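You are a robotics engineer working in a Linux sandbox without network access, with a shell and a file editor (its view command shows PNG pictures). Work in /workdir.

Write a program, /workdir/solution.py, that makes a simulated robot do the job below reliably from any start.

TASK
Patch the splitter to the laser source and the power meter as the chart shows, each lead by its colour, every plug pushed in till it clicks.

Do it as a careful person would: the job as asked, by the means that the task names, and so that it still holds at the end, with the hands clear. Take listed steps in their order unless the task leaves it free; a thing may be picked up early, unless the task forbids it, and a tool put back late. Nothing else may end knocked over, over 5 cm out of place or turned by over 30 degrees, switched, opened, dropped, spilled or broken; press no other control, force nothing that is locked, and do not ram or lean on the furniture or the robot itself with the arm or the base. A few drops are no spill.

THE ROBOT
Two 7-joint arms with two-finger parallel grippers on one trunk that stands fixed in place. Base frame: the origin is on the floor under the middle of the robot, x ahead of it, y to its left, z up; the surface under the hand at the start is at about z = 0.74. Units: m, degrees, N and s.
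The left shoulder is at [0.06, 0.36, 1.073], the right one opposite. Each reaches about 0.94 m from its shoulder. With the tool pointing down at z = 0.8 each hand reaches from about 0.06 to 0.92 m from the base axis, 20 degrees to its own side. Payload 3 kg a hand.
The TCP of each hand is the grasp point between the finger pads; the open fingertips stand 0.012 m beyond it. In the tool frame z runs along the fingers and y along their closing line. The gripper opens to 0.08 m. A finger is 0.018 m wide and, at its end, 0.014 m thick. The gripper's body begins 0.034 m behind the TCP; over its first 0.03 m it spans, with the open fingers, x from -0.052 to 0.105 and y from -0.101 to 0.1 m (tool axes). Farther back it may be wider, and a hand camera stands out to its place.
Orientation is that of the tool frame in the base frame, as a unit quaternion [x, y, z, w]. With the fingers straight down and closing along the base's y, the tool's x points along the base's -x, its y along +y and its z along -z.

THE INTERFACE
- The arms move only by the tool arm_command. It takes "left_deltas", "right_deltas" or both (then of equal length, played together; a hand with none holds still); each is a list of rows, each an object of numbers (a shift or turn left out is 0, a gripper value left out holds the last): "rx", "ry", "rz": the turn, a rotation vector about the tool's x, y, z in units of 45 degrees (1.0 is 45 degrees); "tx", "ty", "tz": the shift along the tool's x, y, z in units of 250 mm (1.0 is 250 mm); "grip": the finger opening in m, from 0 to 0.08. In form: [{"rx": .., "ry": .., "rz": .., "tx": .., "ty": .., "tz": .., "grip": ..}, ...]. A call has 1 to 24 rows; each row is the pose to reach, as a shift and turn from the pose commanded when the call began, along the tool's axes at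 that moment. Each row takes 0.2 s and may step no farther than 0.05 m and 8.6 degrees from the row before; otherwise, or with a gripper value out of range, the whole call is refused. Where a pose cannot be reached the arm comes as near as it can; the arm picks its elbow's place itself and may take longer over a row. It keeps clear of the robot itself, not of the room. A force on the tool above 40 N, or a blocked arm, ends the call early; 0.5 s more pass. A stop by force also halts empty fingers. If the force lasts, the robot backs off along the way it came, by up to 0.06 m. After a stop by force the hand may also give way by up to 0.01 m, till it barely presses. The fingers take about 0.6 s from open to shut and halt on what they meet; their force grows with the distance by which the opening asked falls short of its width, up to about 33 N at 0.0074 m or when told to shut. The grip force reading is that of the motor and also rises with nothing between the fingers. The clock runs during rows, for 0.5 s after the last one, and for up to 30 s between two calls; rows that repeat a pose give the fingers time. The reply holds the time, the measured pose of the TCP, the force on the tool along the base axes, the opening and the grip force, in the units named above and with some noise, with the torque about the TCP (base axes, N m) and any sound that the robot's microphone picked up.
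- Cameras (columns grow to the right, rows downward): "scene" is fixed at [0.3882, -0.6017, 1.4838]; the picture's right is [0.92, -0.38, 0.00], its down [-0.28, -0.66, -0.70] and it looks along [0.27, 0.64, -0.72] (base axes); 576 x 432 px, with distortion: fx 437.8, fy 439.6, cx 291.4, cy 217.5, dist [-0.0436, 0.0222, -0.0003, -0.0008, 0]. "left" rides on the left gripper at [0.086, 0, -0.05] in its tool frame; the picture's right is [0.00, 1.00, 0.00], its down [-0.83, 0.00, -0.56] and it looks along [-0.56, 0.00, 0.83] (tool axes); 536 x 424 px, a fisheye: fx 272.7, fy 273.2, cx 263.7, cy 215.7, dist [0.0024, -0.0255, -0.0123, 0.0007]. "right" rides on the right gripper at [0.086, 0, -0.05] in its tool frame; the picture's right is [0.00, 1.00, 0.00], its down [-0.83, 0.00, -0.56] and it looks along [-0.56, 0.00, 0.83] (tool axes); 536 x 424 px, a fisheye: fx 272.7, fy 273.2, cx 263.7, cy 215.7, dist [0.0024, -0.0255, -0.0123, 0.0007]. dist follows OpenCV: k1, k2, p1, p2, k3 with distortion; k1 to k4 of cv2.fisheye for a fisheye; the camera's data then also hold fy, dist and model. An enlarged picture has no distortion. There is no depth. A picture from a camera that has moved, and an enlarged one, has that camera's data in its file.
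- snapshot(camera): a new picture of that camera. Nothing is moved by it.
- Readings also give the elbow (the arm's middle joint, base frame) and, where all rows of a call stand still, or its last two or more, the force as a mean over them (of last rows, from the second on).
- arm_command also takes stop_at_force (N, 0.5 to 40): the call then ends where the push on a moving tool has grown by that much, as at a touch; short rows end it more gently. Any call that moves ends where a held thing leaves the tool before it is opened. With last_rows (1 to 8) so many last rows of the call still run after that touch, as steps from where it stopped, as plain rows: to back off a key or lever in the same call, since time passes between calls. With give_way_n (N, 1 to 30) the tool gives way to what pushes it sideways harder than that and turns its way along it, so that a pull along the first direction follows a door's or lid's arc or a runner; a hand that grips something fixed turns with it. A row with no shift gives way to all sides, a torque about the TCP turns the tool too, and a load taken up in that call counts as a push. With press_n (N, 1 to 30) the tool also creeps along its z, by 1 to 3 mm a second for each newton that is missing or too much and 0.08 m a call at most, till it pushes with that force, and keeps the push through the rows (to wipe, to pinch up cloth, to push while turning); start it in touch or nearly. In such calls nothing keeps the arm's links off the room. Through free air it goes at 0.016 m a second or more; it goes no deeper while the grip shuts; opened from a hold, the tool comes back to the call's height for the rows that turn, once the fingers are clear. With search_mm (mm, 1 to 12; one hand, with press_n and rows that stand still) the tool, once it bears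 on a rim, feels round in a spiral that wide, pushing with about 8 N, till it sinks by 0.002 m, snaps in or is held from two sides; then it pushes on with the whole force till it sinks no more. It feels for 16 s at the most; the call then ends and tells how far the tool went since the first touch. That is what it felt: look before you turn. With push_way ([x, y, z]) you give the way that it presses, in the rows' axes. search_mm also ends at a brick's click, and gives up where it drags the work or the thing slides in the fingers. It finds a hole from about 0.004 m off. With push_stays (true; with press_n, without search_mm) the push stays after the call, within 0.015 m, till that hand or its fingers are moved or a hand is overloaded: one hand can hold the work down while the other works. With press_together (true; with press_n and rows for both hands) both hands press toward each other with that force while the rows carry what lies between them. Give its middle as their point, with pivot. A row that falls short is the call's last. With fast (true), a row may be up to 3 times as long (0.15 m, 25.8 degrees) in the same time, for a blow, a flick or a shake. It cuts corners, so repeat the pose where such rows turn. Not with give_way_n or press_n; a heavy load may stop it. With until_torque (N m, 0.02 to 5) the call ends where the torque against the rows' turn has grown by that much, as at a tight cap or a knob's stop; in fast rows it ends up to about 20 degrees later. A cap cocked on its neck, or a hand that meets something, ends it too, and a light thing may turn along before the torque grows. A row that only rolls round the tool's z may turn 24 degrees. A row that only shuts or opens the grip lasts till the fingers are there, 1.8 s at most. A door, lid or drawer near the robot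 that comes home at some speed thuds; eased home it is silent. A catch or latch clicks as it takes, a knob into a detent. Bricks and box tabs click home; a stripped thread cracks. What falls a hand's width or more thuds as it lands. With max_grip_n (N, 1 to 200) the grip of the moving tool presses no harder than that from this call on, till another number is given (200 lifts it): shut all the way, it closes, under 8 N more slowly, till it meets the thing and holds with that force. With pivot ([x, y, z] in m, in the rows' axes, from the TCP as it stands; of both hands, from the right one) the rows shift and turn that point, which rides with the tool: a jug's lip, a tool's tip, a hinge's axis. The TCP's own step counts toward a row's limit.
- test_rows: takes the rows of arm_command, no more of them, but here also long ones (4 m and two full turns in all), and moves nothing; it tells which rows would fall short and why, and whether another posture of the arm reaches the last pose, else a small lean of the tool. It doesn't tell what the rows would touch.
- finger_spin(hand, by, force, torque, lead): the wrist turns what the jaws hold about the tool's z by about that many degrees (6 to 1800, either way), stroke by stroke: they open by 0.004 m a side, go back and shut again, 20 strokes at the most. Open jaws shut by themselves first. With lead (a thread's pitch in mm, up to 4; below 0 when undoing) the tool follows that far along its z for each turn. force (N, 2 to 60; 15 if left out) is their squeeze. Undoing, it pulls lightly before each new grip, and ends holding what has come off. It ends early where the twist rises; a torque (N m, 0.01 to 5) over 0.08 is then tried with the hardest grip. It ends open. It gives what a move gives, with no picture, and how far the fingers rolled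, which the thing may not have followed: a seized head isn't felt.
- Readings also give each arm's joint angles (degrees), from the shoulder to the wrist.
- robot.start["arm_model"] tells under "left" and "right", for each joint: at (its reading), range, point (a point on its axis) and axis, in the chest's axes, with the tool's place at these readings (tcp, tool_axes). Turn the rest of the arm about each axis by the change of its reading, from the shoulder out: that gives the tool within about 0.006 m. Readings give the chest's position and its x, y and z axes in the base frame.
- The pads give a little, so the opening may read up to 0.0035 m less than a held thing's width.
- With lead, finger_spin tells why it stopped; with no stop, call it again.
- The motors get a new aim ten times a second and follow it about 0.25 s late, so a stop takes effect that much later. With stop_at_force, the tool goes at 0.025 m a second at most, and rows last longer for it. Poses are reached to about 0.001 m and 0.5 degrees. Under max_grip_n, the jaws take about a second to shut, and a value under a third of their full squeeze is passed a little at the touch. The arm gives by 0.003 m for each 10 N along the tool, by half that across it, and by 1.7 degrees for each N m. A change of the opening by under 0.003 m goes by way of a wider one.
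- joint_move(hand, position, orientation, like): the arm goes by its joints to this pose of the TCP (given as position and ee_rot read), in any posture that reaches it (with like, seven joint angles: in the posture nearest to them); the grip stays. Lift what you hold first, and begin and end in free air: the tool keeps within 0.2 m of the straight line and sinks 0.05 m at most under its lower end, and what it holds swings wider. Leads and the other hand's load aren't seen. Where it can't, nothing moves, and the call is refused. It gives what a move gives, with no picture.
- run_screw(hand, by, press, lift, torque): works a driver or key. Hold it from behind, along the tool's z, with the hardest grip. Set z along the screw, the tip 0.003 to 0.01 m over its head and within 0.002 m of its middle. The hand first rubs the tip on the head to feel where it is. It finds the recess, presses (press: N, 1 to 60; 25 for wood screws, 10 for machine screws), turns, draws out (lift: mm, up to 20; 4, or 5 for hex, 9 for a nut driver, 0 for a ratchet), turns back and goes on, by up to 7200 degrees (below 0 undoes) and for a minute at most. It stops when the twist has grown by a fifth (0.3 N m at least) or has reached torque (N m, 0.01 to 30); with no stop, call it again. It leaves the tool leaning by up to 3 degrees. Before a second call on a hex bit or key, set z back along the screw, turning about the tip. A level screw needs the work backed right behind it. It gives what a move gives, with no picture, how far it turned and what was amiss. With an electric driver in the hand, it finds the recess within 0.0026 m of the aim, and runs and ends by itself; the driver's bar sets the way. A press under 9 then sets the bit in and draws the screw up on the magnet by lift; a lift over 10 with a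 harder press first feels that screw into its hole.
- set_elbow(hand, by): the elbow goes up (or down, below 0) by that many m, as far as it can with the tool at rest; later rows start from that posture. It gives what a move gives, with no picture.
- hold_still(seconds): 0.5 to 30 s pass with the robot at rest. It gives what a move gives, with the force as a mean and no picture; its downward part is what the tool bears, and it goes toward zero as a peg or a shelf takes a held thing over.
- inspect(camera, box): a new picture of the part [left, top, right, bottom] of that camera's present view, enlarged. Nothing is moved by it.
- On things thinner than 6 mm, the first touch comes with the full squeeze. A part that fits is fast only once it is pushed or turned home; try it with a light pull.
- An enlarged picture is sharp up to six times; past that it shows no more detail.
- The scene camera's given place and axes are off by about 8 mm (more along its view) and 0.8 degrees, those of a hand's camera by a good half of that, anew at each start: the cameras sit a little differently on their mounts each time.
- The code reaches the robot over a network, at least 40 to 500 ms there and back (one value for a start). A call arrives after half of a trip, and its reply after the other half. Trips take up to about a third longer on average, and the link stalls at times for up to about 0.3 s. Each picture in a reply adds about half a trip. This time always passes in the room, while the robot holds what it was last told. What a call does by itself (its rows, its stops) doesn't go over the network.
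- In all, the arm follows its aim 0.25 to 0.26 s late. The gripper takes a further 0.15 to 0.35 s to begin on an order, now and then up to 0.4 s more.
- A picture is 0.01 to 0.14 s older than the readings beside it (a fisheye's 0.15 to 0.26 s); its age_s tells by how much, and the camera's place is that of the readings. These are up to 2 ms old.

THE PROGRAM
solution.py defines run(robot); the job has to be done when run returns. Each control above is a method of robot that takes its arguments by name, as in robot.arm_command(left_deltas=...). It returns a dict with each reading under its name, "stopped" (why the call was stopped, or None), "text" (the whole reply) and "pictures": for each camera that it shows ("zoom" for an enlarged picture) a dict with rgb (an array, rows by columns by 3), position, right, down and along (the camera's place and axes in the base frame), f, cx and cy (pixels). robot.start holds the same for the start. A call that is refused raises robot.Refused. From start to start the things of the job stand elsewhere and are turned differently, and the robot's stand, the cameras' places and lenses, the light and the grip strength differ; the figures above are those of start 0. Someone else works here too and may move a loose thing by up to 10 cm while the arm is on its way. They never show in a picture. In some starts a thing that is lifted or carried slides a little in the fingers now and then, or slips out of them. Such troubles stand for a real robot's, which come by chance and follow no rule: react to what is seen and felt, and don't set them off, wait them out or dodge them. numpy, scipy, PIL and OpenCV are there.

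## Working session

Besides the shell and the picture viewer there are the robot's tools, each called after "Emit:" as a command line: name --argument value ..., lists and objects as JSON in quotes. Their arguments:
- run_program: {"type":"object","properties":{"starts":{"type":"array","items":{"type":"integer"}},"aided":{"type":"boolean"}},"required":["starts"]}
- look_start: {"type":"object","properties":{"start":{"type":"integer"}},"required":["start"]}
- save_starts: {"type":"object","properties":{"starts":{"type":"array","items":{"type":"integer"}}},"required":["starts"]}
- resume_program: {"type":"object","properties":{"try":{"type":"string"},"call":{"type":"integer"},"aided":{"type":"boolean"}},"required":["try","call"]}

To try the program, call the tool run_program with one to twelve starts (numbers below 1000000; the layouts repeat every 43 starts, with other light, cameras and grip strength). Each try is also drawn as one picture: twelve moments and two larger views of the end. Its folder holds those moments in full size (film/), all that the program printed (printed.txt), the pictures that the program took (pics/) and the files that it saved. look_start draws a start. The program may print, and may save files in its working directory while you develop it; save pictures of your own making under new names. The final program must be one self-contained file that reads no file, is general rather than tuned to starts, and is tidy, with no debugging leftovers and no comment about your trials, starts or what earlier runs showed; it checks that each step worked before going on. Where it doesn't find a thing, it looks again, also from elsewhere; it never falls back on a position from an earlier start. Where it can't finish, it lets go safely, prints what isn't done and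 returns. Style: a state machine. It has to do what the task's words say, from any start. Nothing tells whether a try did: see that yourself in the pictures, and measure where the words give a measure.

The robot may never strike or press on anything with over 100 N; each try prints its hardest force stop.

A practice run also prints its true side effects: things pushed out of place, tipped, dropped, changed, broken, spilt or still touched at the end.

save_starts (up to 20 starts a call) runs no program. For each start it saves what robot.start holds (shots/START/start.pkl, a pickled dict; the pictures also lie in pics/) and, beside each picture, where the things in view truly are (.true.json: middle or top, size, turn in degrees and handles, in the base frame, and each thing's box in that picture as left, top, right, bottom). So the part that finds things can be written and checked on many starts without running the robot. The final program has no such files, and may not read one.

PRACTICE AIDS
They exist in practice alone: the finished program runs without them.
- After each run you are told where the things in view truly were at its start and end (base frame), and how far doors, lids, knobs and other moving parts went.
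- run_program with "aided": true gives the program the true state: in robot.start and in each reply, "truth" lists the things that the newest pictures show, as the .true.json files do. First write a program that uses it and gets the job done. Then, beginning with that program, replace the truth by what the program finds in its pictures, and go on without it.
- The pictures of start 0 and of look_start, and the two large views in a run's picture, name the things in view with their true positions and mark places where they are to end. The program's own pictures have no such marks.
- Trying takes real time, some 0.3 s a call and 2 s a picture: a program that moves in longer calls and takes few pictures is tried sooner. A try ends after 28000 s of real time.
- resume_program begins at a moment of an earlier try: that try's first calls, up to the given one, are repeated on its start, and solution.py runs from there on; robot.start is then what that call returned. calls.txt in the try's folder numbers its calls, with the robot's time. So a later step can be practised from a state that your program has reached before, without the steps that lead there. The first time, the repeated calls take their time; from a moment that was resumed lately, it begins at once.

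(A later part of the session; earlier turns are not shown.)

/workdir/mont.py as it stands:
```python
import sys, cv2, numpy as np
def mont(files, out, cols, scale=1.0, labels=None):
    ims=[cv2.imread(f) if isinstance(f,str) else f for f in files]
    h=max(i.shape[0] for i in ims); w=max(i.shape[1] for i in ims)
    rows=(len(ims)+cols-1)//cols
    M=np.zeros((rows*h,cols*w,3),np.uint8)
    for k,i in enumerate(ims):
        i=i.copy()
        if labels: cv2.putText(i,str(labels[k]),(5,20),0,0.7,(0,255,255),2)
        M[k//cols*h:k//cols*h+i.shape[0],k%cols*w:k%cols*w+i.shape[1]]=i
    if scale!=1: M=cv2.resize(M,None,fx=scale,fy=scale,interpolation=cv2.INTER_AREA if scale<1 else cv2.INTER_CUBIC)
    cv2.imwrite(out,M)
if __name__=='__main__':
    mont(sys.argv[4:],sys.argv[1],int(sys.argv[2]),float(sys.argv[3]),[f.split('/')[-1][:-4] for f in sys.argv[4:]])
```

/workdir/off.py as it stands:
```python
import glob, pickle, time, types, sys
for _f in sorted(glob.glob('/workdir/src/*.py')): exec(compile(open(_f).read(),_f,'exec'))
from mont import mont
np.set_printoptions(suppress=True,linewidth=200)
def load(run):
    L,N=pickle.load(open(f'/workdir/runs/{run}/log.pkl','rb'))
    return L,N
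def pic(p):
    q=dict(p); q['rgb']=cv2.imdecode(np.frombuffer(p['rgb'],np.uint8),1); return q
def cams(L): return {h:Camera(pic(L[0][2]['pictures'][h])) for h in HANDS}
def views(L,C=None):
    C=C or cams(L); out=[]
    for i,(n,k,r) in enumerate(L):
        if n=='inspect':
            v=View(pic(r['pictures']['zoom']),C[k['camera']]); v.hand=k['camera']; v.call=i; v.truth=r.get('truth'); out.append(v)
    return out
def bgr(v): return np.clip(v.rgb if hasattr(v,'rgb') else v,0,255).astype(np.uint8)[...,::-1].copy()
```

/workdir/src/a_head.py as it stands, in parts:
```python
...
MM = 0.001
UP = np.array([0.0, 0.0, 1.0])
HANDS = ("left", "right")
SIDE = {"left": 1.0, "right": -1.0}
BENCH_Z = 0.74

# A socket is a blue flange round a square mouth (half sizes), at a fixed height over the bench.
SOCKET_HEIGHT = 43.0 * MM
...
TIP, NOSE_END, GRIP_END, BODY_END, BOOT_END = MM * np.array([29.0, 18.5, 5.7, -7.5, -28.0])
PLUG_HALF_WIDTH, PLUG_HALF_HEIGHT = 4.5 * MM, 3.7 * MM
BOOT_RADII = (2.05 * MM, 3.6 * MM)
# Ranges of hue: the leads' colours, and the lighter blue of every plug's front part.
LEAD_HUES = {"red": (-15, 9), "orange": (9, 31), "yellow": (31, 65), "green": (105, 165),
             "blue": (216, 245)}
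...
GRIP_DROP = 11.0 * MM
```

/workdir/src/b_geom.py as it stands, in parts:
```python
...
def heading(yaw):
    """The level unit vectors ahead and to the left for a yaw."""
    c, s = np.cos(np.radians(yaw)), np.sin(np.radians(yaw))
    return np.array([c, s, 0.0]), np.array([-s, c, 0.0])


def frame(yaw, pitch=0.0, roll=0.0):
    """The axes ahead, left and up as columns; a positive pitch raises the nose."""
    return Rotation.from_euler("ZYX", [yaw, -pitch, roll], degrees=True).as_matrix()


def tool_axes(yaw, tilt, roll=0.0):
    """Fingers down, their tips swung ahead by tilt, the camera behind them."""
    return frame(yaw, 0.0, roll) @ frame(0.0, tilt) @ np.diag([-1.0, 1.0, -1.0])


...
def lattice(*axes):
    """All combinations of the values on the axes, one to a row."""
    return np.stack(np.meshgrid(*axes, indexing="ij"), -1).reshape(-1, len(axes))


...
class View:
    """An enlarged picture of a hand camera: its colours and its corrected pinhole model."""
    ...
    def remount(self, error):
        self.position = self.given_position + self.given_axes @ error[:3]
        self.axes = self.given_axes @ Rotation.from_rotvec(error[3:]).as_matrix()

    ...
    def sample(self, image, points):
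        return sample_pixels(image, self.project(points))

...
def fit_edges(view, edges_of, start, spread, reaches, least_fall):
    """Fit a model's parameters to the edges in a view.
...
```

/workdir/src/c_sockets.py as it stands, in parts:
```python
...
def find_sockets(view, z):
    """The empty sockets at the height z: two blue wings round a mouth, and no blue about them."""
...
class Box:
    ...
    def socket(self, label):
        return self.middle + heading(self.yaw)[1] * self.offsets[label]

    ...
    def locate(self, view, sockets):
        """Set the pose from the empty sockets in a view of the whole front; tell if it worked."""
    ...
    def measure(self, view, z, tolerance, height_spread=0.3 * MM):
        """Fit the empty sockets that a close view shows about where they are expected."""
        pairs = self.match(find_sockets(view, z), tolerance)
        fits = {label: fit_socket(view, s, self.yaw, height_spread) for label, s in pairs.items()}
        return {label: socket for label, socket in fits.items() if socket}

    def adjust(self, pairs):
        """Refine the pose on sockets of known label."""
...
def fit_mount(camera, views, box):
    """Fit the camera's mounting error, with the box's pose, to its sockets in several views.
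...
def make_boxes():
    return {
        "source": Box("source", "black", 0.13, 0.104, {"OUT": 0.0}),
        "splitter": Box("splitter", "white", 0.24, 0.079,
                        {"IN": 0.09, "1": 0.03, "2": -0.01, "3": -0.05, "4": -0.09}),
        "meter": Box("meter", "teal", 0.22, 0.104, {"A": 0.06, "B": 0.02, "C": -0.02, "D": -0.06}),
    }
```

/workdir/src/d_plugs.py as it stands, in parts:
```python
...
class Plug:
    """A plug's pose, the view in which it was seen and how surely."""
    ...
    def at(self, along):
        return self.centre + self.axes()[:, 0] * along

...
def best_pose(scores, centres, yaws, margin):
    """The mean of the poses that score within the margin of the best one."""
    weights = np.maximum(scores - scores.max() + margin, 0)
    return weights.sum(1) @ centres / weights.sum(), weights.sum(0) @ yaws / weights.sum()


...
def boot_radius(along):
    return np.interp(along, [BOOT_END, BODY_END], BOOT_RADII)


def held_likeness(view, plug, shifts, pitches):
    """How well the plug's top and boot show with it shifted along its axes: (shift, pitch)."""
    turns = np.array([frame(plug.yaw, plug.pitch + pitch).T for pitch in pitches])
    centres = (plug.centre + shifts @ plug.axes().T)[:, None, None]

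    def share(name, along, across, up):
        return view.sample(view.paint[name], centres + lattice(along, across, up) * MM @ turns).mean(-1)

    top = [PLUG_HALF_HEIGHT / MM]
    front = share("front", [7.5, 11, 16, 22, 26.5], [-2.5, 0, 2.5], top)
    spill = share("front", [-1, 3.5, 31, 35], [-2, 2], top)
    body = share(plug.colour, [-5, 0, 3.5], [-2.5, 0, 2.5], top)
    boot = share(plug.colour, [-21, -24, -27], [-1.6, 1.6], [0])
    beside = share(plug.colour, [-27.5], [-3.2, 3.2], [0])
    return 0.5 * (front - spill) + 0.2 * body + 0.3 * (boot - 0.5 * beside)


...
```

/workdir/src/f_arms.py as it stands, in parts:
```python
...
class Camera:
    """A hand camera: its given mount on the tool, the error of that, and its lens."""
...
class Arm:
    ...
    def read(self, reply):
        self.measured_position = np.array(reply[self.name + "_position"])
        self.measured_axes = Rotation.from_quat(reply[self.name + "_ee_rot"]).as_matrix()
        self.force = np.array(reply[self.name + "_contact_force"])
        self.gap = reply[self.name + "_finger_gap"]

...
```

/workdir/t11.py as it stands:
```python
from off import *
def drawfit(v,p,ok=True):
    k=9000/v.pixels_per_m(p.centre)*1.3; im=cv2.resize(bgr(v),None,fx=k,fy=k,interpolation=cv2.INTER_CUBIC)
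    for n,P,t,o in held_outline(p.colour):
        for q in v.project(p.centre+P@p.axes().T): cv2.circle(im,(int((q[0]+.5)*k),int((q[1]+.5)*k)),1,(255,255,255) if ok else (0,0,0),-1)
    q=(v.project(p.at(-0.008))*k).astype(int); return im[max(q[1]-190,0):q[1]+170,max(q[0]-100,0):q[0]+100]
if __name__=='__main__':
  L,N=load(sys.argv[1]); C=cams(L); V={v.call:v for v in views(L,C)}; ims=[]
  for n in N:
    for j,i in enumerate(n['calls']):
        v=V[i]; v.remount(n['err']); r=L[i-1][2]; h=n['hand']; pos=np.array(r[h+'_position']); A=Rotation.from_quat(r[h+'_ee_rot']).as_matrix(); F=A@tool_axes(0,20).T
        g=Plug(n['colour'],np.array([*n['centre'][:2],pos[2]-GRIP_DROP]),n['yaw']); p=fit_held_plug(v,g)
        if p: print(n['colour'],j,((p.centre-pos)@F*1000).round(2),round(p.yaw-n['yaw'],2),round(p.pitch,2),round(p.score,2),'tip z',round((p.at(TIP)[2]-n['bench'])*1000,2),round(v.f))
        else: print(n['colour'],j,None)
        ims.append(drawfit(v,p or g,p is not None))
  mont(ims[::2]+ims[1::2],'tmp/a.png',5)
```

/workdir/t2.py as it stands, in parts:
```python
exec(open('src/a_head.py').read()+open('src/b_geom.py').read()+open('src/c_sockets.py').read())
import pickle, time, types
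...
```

```bash
cd /workdir && python - <<'E'
s=open('src/d_plugs.py').read()
a=s.index('def held_likeness')
s=s[:a]+'''def front_glow(view):
    """The brightness of the blue parts, 1 at the brightest: that is the plug's front, sheen or not."""
    rgb = cv2.GaussianBlur(view.rgb, (0, 0), 1.5)
    glow = rgb[..., 1] * np.minimum(view.paint["front"] + view.paint["blue"], 1.0)
    return glow / max(np.percentile(glow, 99.7), 40.0)


def held_likeness(view, glow, plug, shifts, pitches):
    """How well the plug's top and boot show with it shifted along its axes: (shift, pitch)."""
    turns = np.array([frame(plug.yaw, plug.pitch + pitch).T for pitch in pitches])
    centres = (plug.centre + shifts @ plug.axes().T)[:, None, None]

    def share(image, along, across, up):
        return view.sample(image, centres + lattice(along, across, up) * MM @ turns).mean(-1)

    top, own = [PLUG_HALF_HEIGHT / MM], view.paint[plug.colour]
    front = share(glow, [7.5, 11, 15, 22, 26.5], [-3, 0, 3], top)
    spill = share(glow, [0, 3.5, 31, 35], [-2, 2], top)
    boot = share(own, [-18, -21, -24, -27], [-1.8, 1.8], [0])
    beside = share(own, [-27.5], [-2.9, 2.9], [0])
    return 0.7 * (front - 0.7 * spill) + 0.3 * (boot - 0.5 * beside)


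def held_outline():
    """The edges that show between and behind the fingers.

    Each has a point whose colour lies on its inner side, its own points, a tangent and a normal.
    """
    x, y, z = np.eye(3)
    across = np.linspace(-2.5, 2.5, 9) * MM
    nose, grip = (x * along * MM + z * PLUG_HALF_HEIGHT for along in (23.5, 11.0))
    entries = [(nose, lattice([TIP - 0.5 * MM], across, [PLUG_HALF_HEIGHT]), y, x),
               (grip, lattice([GRIP_END], across, [PLUG_HALF_HEIGHT]), y, -x)]
    for way in (-1, 1):
        side = lattice(np.linspace(8, 25, 7) * MM, [way * 4.2 * MM], [PLUG_HALF_HEIGHT - 0.4 * MM])
        boot = np.array([[s, way * boot_radius(s), 0] for s in np.linspace(-27.5, -21, 7) * MM])
        entries += [(grip, side, x, way * y),
                    (boot[3] * [1, 0.7, 0], boot, (boot[-1] - boot[0]) / (6.5 * MM), way * y)]
    return entries


def fit_held_plug(view, guess):
    """Measure the plug between the fingers, near the guessed pose; None if it isn't seen there."""
    plug, glow = guess, front_glow(view)
    for shifts, pitches in (
            (lattice([0], np.arange(-3, 3.1), np.arange(-6, 6.1, 0.5)), np.arange(-20, 20.1, 2.0)),
            (lattice([0], np.linspace(-1, 1, 5), np.linspace(-1, 1, 9)), np.linspace(-3, 3, 7))):
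        scores = held_likeness(view, glow, plug, shifts * MM, pitches)
        shift, pitch = best_pose(scores, shifts * MM, pitches, 0.02)
        plug = replace(plug, centre=plug.centre + plug.axes() @ shift, pitch=plug.pitch + pitch,
                       view=view, score=scores.max())
    if plug.score < 0.45:
        return None
    rgb = cv2.GaussianBlur(view.rgb, (0, 0), 1.0)
    outline = [(-np.linalg.norm(rgb - view.sample(rgb, plug.centre + plug.axes() @ inner), axis=-1), *edge)
               for inner, *edge in held_outline()]

    def posed(values):
        return replace(plug, centre=plug.centre + plug.axes() @ values[:3], yaw=plug.yaw + values[3],
                       pitch=plug.pitch + values[4])

    def edges_of(values):
        trial = posed(values)
        axes = trial.axes().T
        return [(image, trial.centre + points @ axes, np.tile(tangent @ axes, (len(points), 1)),
                 np.tile(outward @ axes, (len(points), 1)))
                for image, points, tangent, outward in outline]

    spread = np.array([0.3 * MM, 2 * MM, 2 * MM, 1.5, 3.0])
    values, shares = fit_edges(view, edges_of, np.zeros(5), spread, (9, 4), 5)
    return posed(values) if min(shares[:2]) > 0.5 else None
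'''
open('src/d_plugs.py','w').write(s)
s=open('t11.py').read()
s=s.replace("held_outline(p.colour)","held_outline()").replace("np.array([*n['centre'][:2],pos[2]-GRIP_DROP])","pos+F@[0.003,0,-GRIP_DROP]")
open('t11.py','w').write(s)
E
python t11.py 011_start4
cat > t13.py <<'E'
from off import *
L,N=load(sys.argv[1]); last={h:None for h in HANDS}
for i,(n,k,r) in enumerate(L):
    for h in HANDS:
        if h+'_position' not in r: continue
        p=np.array(r[h+'_position']); A=Rotation.from_quat(r[h+'_ee_rot']).as_matrix()
        if n=='arm_command' and h+'_deltas' in k and last[h] is not None and not r['stopped']:
            d=k[h+'_deltas'][-1]; w=last[h][1]@np.array([d.get(a,0) for a in ('tx','ty','tz')])*0.25
            if 0.0001<np.linalg.norm(w)<0.07: print(i,h[0],(w*1000).round(1),((p-last[h][0]-w)*1000).round(1),end=' | ')
        last[h]=(p,A)
E
python t13.py 011_start4
```

```text
red 0 [ 2.77  0.24 -9.24] 0.04 -0.27 0.89 tip z 4.79 1254
red 1 [ 2.74  0.37 -9.42] 0.41 0.09 0.91 tip z 55.79 1254
orange 0 [  2.8   -0.65 -10.99] 0.48 0.01 0.97 tip z 4.42 1426
orange 1 [  2.81  -0.44 -11.17] 0.34 0.19 0.89 tip z 53.63 1426
yellow 0 [  2.66   0.24 -10.44] 0.45 -0.42 0.86 tip z 4.96 1424
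yellow 1 [  2.76   0.29 -10.46] 0.42 -0.5 0.94 tip z 55.3 1428
green 0 [  3.03   0.45 -10.74] 0.07 -0.36 0.95 tip z 4.46 1254
green 1 [  2.68   0.4  -10.15] -0.35 -0.41 0.94 tip z 55.22 1266
blue 0 [ 2.67  0.39 -9.81] -0.39 -0.86 0.85 tip z 4.82 1254
blue 1 [  2.92   0.34 -10.06] -0.2 -0.81 0.83 tip z 52.7 1251
13 l [11.1 -4.3  9.4] [-0.6 -2.4  1.6] | 13 r [11.2 -3.6  9.5] [ 2.1 -3.4  0.9] | 17 l [ 4.7 18.   8.4] [-0.3  0.4 -0.8] | 17 r [ 2.  18.8  8.2] [ 1.1 -0.3 -0.2] | 21 l [-3.8 -9.2 -8.5] [ 0.7 -0.5 -0.3] | 21 r [ -3.7 -10.1  -8.4] [-1.   1.5  1.1] | 25 l [-41.1  -4.8  15.2] [0.2 0.9 0.8] | 25 r [-41.1  -4.7  14.6] [-0.8 -2.  -0.4] | 29 l [ 61.8   0.5 -11.7] [-0.4 -1.3  0.1] | 29 r [ 61.6   1.2 -11.7] [ 1.5  0.4 -0.6] | 47 r [-0.  -0.   0.7] [-0.2  0.1 -0.8] | 51 r [-0.1 -0.  50. ] [ 0.3 -1.6  1. ] | 54 r [  0.    0.4 -49.1] [0.2 0.1 0.2] | 62 l [-0.  -0.   0.7] [ 0.2 -0.2 -0. ] | 66 l [-0.1 -0.1 50. ] [-1.1 -0.3 -0.7] | 69 l [  0.3   0.2 -48.8] [ 0.9  1.  -0.4] | 72 r [-0.2 -0.   0.2] [-0.6  0.3 -0.5] | 77 l [ 0.  -0.   0.7] [-0.   0.1 -0.7] | 81 l [-0.2 -0.1 50. ] [-0.7 -0.4  0.1] | 84 l [  0.3   0.2 -49.1] [ 0.6 -0.4 -1.5] | 92 r [-0.  -0.   0.7] [ 0.1 -0.4  0.6] | 96 r [-0.2  0.3 50. ] [1.2 3.2 0.4] | 99 r [ -1.1  -3.3 -49.9] [-0.8 -2.5  0.7] | 102 l [ 0.3 -0.   0.1] [0.5 0.5 0.3] | 107 r [-0.  -0.   0.7] [-0.3 -0.8 -0.6] | 111 r [-0.1  0.1 50. ] [ 1.6 -0.9 -1.7] | 114 r [ -0.3   0.1 -48.7] [ 0.2 -1.   1.3] | 
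```

View /workdir/tmp/a.png

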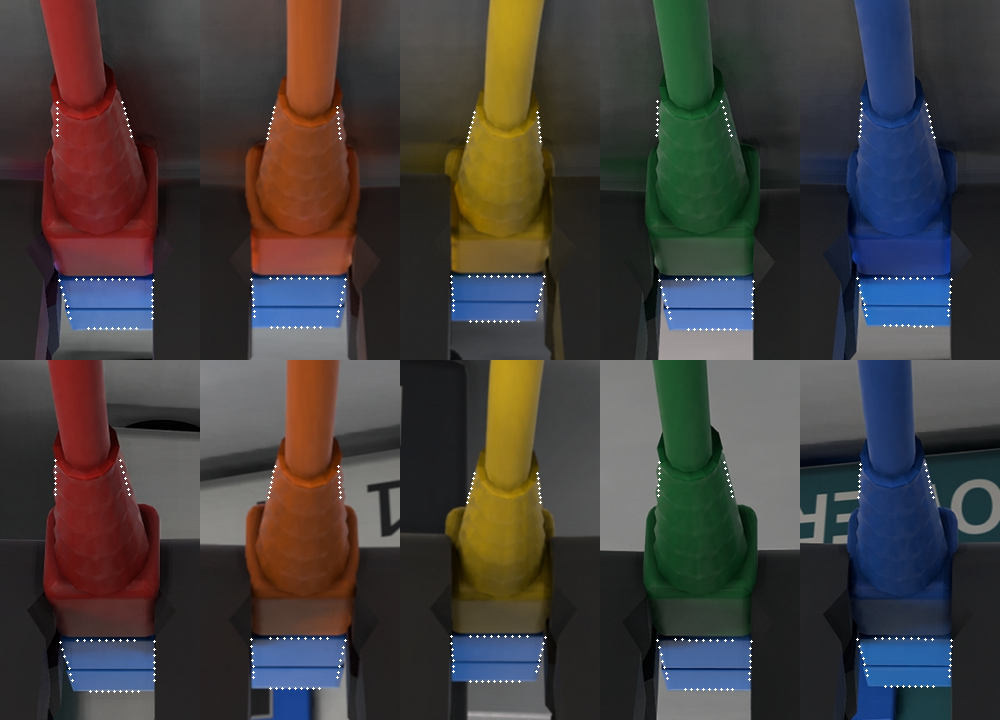

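```bash
cd /workdir && cat > t14.py <<'E'
from off import *
c=Camera(pickle.load(open('shots/0/start.pkl','rb'))['pictures']['left']); c.error=np.r_[np.array([-6.6,0.4,10.3])/1000,np.radians([0.29,0.15,-0.14])]
for run,ii in (('008',(23,)),('006',(19,23,25,27,31))):
  L=pickle.load(open(f'runs/{run}_start0/log.pkl','rb'))
  if run=='008':
    for i,(n,k,r) in enumerate(L[:24]):
        if 'left_position' in r: print(i,r['left_position'],r['left_contact_force'],r['left_finger_gap'],r.get('heard'))
  for i in ii:
    r=[x[2] for x in L[:i] if 'left_position' in x[2]][-1]; pos=np.array(r['left_position']); A=Rotation.from_quat(r['left_ee_rot']).as_matrix()
    v=View(L[i][2]['pictures']['zoom'],c); F=A@tool_axes(0,20).T; yaw=np.degrees(np.arctan2(F[1,0],F[0,0]))
    p=fit_held_plug(v,Plug('yellow',pos+F@[0.003,0,-0.011],yaw))
    print(run,i,p and (((p.centre-pos)@F*1000).round(2),round(p.yaw-yaw,2),round(p.pitch,2),round(p.score,2),(p.at(TIP)*1000).round(2)))
E
python t14.py; python t2.py 2>/dev/null | grep rms
```

```text
0 [0.7382, 0.1834, 0.7937] [0.5, 0.5, -1.1] 0.0082 None
1 [0.7389, 0.183, 0.7936] [0.2, -0.2, -0.2] 0.0082 None
2 [0.7401, 0.1837, 0.7936] [-1.2, 0.4, 0.2] 0.0082 None
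3 [0.7411, 0.1832, 0.7936] [-0.5, -0.3, 0.0] 0.0082 None
4 [0.742, 0.1834, 0.7937] [0.4, -0.6, -0.8] 0.0082 None
5 [0.7429, 0.1834, 0.794] [-0.2, -0.8, -0.5] 0.0082 None
6 [0.7437, 0.1836, 0.7943] [0.3, 0.7, 0.2] 0.0082 None
7 [0.7444, 0.1831, 0.7937] [0.3, 0.0, -2.0] 0.0082 None
8 [0.7458, 0.1833, 0.7935] [-2.0, -1.2, -1.0] 0.0082 None
9 [0.7466, 0.1833, 0.7936] [-2.6, -1.4, 0.6] 0.0082 None
10 [0.7471, 0.1833, 0.7936] [-2.2, -2.0, 0.0] 0.0082 None
11 [0.7473, 0.1831, 0.7937] [-3.8, -2.0, 0.4] 0.0082 None
12 [0.7485, 0.1833, 0.7937] [-2.5, -2.3, 0.5] 0.0082 None
13 [0.7489, 0.1832, 0.7937] [-3.8, -1.9, 0.6] 0.0082 None
14 [0.7498, 0.1833, 0.7936] [-6.2, -2.8, 0.3] 0.0082 None
15 [0.7503, 0.1833, 0.7936] [-7.0, -2.3, 0.3] 0.0082 None
16 [0.7504, 0.1832, 0.7935] [-8.3, -1.8, 0.9] 0.0082 None
17 [0.7523, 0.1832, 0.7936] [-7.4, -1.7, 1.3] 0.0082 None
18 [0.7527, 0.1833, 0.7934] [-7.0, -1.7, 0.4] 0.0082 None
19 [0.7543, 0.1833, 0.7936] [-7.0, -1.0, -0.2] 0.0082 snap
20 [0.7543, 0.1833, 0.7936] [-6.3, -1.8, -0.6] 0.0082 None
21 [0.7555, 0.1835, 0.7936] [-6.0, -1.6, -0.3] 0.0082 None
22 [0.7562, 0.1834, 0.7936] [-8.2, -0.4, -0.6] 0.0082 None
008 23 (array([ 2.92, -0.71, -9.24]), np.float64(1.52), np.float64(-6.35), np.float32(0.79), array([787.88, 184.04, 781.14]))
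006 19 (array([  2.95,  -0.62, -10.1 ]), np.float64(0.67), np.float64(0.13), np.float32(0.89), array([719.82, 268.6 , 744.77]))
006 23 (array([ 3.03, -0.56, -9.82]), np.float64(1.51), np.float64(-0.32), np.float32(0.85), array([720.65, 269.75, 745.12]))
006 25 (array([ 2.95, -0.2 , -9.81]), np.float64(1.15), np.float64(-0.44), np.float32(0.98), array([720.85, 269.14, 790.17]))
006 27 (array([ 2.9 , -0.58, -9.67]), np.float64(1.14), np.float64(-0.7), np.float32(0.94), array([755.05, 182.12, 785.37]))
006 31 (array([ 2.94, -0.66, -9.68]), np.float64(1.39), np.float64(-0.4), np.float32(0.89), array([770.34, 182.04, 785.23]))
```

```bash
cd /workdir && python - <<'E'
s=open('src/a_head.py').read()
s=s.replace("PLUG_HALF_WIDTH, PLUG_HALF_HEIGHT = 4.5 * MM, 3.7 * MM\n","PLUG_TOP = 4.4 * MM\nPLUG_HEIGHT = 7.4 * MM\n")
s=s.replace("BENCH_Z = 0.74\n","BENCH_Z = 0.74\nWALL_X = 0.98\n")
open('src/a_head.py','w').write(s)
s=open('src/d_plugs.py').read()
s=s.replace("PLUG_HALF_HEIGHT","PLUG_TOP")
open('src/d_plugs.py','w').write(s)
E
cat > src/e_chart.py <<'E'


# --------------------------------------------------------------------------- the chart

def last_word(view, corner, right, down):
    """The last word written in a rectangle, as (even-sized pattern, aspect); None if there is none."""
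    size = np.round(np.linalg.norm([down, right], axis=1) / np.linalg.norm(down) * 60).astype(int)
    shares = lattice(*(np.linspace(0, 1, count) for count in size))
    grey = view.sample(view.rgb, corner + shares @ [down, right]).mean(-1).reshape(size)
    ink = np.abs(grey - np.median(grey))
    ink /= max(np.percentile(ink, 97), 20.0)
    _, labels, stats, _ = cv2.connectedComponentsWithStats((ink > 0.55).astype(np.uint8))
    letters = sorted((x, x + w, y, y + h) for x, y, w, h, _ in stats[1:]
                     if 18 < h < 54 and x > 0 and x + w < size[1])
    if not letters:
        return None
    word = [letters.pop()]
    while letters and word[-1][0] - letters[-1][1] < 0.3 * (word[0][3] - word[0][2]):
        word.append(letters.pop())
    (left, _, top, _), (_, end, _, bottom) = np.min(word, axis=0), np.max(word, axis=0)
    pattern = cv2.resize(np.minimum(ink[top:bottom, left:end], 1), (24, 24), interpolation=cv2.INTER_AREA)
    pattern = cv2.GaussianBlur(pattern, (0, 0), 1.0).ravel()
    pattern -= pattern.mean()
    return pattern / np.linalg.norm(pattern), (end - left) / (bottom - top)


def socket_label(view, box, label):
    """The word printed over a socket."""
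    ahead, left = heading(box.yaw)
    half = (8 + 5 * len(label)) * MM
    corner = box.socket(label) + 2.5 * MM * ahead + half * left + 28 * MM * UP
    return last_word(view, corner, -2 * half * left, -19 * MM * UP)


def chart_rows(view):
    """For each coloured bar on the wall, the last words of the labels at its two ends."""
    rows = {}
    for colour in LEAD_HUES:
        count, labels = cv2.connectedComponents((view.paint[colour] > 0.5).astype(np.uint8))
        for label in range(1, count):
            rays = view.rays(np.argwhere(labels == label)[:, ::-1])
            if len(rays) < 100:
                continue
            points = view.position + rays * (WALL_X - view.position[0]) / rays[:, :1]
            middle = points.mean(0)
            _, spreads, directions = np.linalg.svd(points - middle, full_matrices=False)
            bar = directions[0] * -np.sign(directions[0, 1]) * np.ptp(points @ directions[0])
            if spreads[0] < 8 * spreads[1] or abs(directions[0, 2]) > 0.2:
                continue
            down = np.cross([1.0, 0.0, 0.0], bar) * 0.125
            words = [last_word(view, middle + start * bar - down / 2, 0.86 * bar, down)
                     for start in (-1.375, 0.515)]
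            if all(words):
                rows[colour] = words
    return rows


def read_chart(view, labels):
    """The colour that the chart asks for at each socket, by matching its words to the labels."""
    rows = chart_rows(view)
    colours = [colour for colour in rows for _ in range(2)]
    words = [word for pair in rows.values() for word in pair]
    if len(words) != len(labels):
        return None
    likeness = np.array([[word[0] @ label[0] - 0.4 * abs(np.log(word[1] / label[1]))
                          for label in labels.values()] for word in words])
    _, chosen = linear_sum_assignment(-likeness)
    if likeness[np.arange(len(words)), chosen].min() < 0.45:
        return None
    return {list(labels)[index]: colour for index, colour in zip(chosen, colours)}
E
cat > t15.py <<'E'
from off import *
L,N=load(sys.argv[1]); C=cams(L); V=views(L,C); B=make_boxes(); lab={}
B['source'].locate(V[0],find_sockets(V[0],0.783)); lab['OUT']=socket_label(V[0],B['source'],'OUT')
for h,n in (('left','splitter'),('right','meter')):
    vs=[v for v in V[3:15] if v.hand==h]; fit_mount(C[h],vs,B[n]); vs[0].remount(C[h].error)
    for l in B[n].offsets: lab[l]=socket_label(vs[0],B[n],l)
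v=V[int(sys.argv[2])]; v.remount(v.camera.error); rows=chart_rows(v); print({k:(None if x is None else round(x[1],2)) for k,x in lab.items()},list(rows))
for c,ws in rows.items():
    for w in ws: print(c,round(w[1],2),sorted([(round(float(w[0]@l[0]-0.4*abs(np.log(w[1]/l[1]))),2),k) for k,l in lab.items() if l])[::-1][:3])
print(read_chart(v,lab))
E
python t15.py 011_start4 15
```

```text
{'OUT': np.float64(2.53), 'IN': np.float64(1.26), '1': np.float64(0.66), '2': np.float64(0.68), '3': np.float64(0.66), '4': np.float64(0.76), 'A': np.float64(0.97), 'B': np.float64(0.9), 'C': np.float64(0.9), 'D': np.float64(0.9)} ['red', 'orange', 'yellow', 'green', 'blue']
red 1.2 [(0.32, '4'), (0.05, 'A'), (0.04, 'B')]
red 1.39 [(0.5, 'D'), (0.18, 'C'), (0.18, 'B')]
orange 1.0 [(0.1, 'A'), (0.07, '2'), (0.02, 'C')]
orange 1.32 [(0.52, 'D'), (0.27, 'B'), (0.26, 'C')]
yellow 0.28 [(0.08, '1'), (0.06, '4'), (-0.18, 'A')]
yellow 1.75 [(0.63, 'IN'), (-0.12, 'D'), (-0.17, 'OUT')]
green 1.04 [(0.39, '4'), (0.22, 'D'), (0.2, '3')]
green 1.34 [(0.37, 'C'), (0.28, 'D'), (0.23, 'B')]
blue 0.89 [(0.68, '1'), (0.29, 'A'), (0.15, '4')]
blue 1.38 [(0.32, 'A'), (0.14, 'B'), (0.06, '4')]
None
```

```bash
cd /workdir && cat > t16.py <<'E'
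from off import *
L,N=load(sys.argv[1]); C=cams(L); V=views(L,C)
crops=[]; _lw=last_word
def last_word(view, corner, right, down):
    size = np.round(np.linalg.norm([down, right], axis=1) / np.linalg.norm(down) * 60).astype(int)
    shares = lattice(*(np.linspace(0, 1, count) for count in size))
    crops.append(view.sample(view.rgb, corner + shares @ [down, right]).reshape(*size,3)[...,::-1].clip(0,255).astype(np.uint8))
    return _lw(view,corner,right,down)
import off; off.last_word=last_word
chart_rows(V[int(sys.argv[2])]); B=make_boxes()
B['source'].locate(V[0],find_sockets(V[0],0.783)); socket_label(V[0],B['source'],'OUT')
for v,n in ((V[3],'splitter'),(V[4],'meter')):
    B[n].locate(v,find_sockets(v,0.783)); B[n].adjust(B[n].measure(v,0.783,0.008))
    for l in B[n].offsets: socket_label(v,B[n],l)
mont(crops[:10],'tmp/a.png',2); mont([cv2.imread('tmp/a.png'),np.hstack(crops[10:])],'tmp/a.png',1)
E
python t16.py 011_start4 15
```

```text
(no output)
```

View /workdir/tmp/a.png

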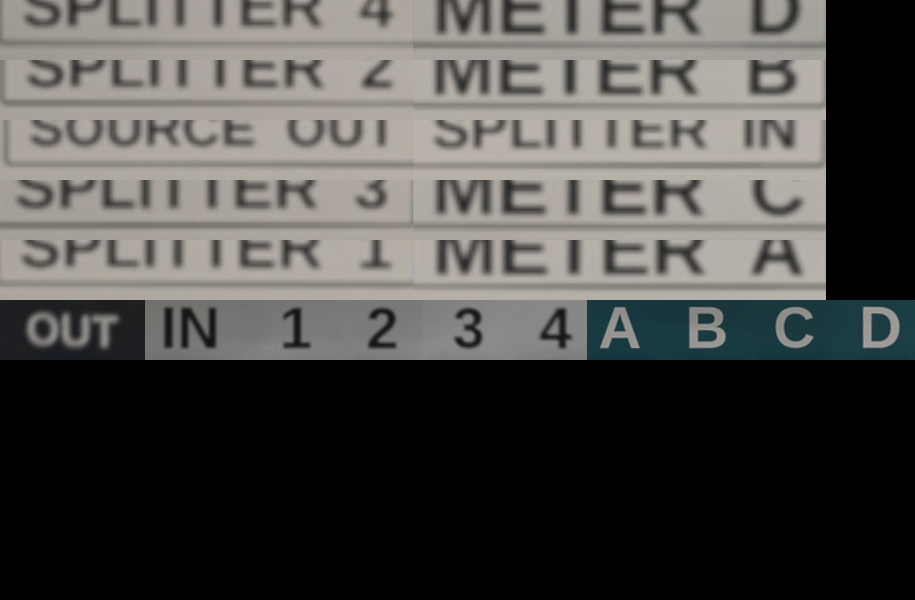

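```bash
cd /workdir && python - <<'E'
s=open('src/e_chart.py').read()
s=s.replace("bar) * 0.125","bar) * 0.144").replace("start * bar - down / 2,","start * bar - 0.85 * down,").replace("28 * MM * UP","30 * MM * UP").replace("-19 * MM * UP","-21 * MM * UP").replace("(8 + 5 * len(label))","(7 + 5.5 * len(label))")
open('src/e_chart.py','w').write(s)
E
python t15.py 011_start4 15;  python t15.py 010_start4 19 | tail -1
```

```text
{'OUT': np.float64(2.56), 'IN': np.float64(1.29), '1': np.float64(0.65), '2': np.float64(0.68), '3': np.float64(0.68), '4': np.float64(0.76), 'A': np.float64(0.94), 'B': np.float64(0.86), 'C': np.float64(0.89), 'D': np.float64(0.89)} ['red', 'orange', 'yellow', 'green', 'blue']
red 0.74 [(0.89, '4'), (0.3, 'A'), (0.1, '3')]
red 0.93 [(0.95, 'D'), (0.66, 'B'), (0.54, 'C')]
orange 0.64 [(0.95, '2'), (0.5, '3'), (0.21, '1')]
orange 0.86 [(0.93, 'B'), (0.61, 'D'), (0.45, 'C')]
yellow 2.91 [(0.76, 'OUT'), (-0.31, 'IN'), (-0.48, '2')]
yellow 1.3 [(0.91, 'IN'), (-0.04, 'A'), (-0.21, 'B')]
green 0.65 [(0.95, '3'), (0.51, '2'), (0.42, 'B')]
green 0.89 [(0.93, 'C'), (0.52, 'B'), (0.47, 'D')]
blue 0.58 [(0.91, '1'), (0.18, '2'), (0.08, '3')]
blue 0.91 [(0.93, 'A'), (0.48, '4'), (-0.1, 'IN')]
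{'4': 'red', 'D': 'red', '2': 'orange', 'B': 'orange', 'OUT': 'yellow', 'IN': 'yellow', '3': 'green', 'C': 'green', '1': 'blue', 'A': 'blue'}
{'4': 'red', 'D': 'red', '2': 'orange', 'B': 'orange', 'OUT': 'yellow', 'IN': 'yellow', '3': 'green', 'C': 'green', '1': 'blue', 'A': 'blue'}
```

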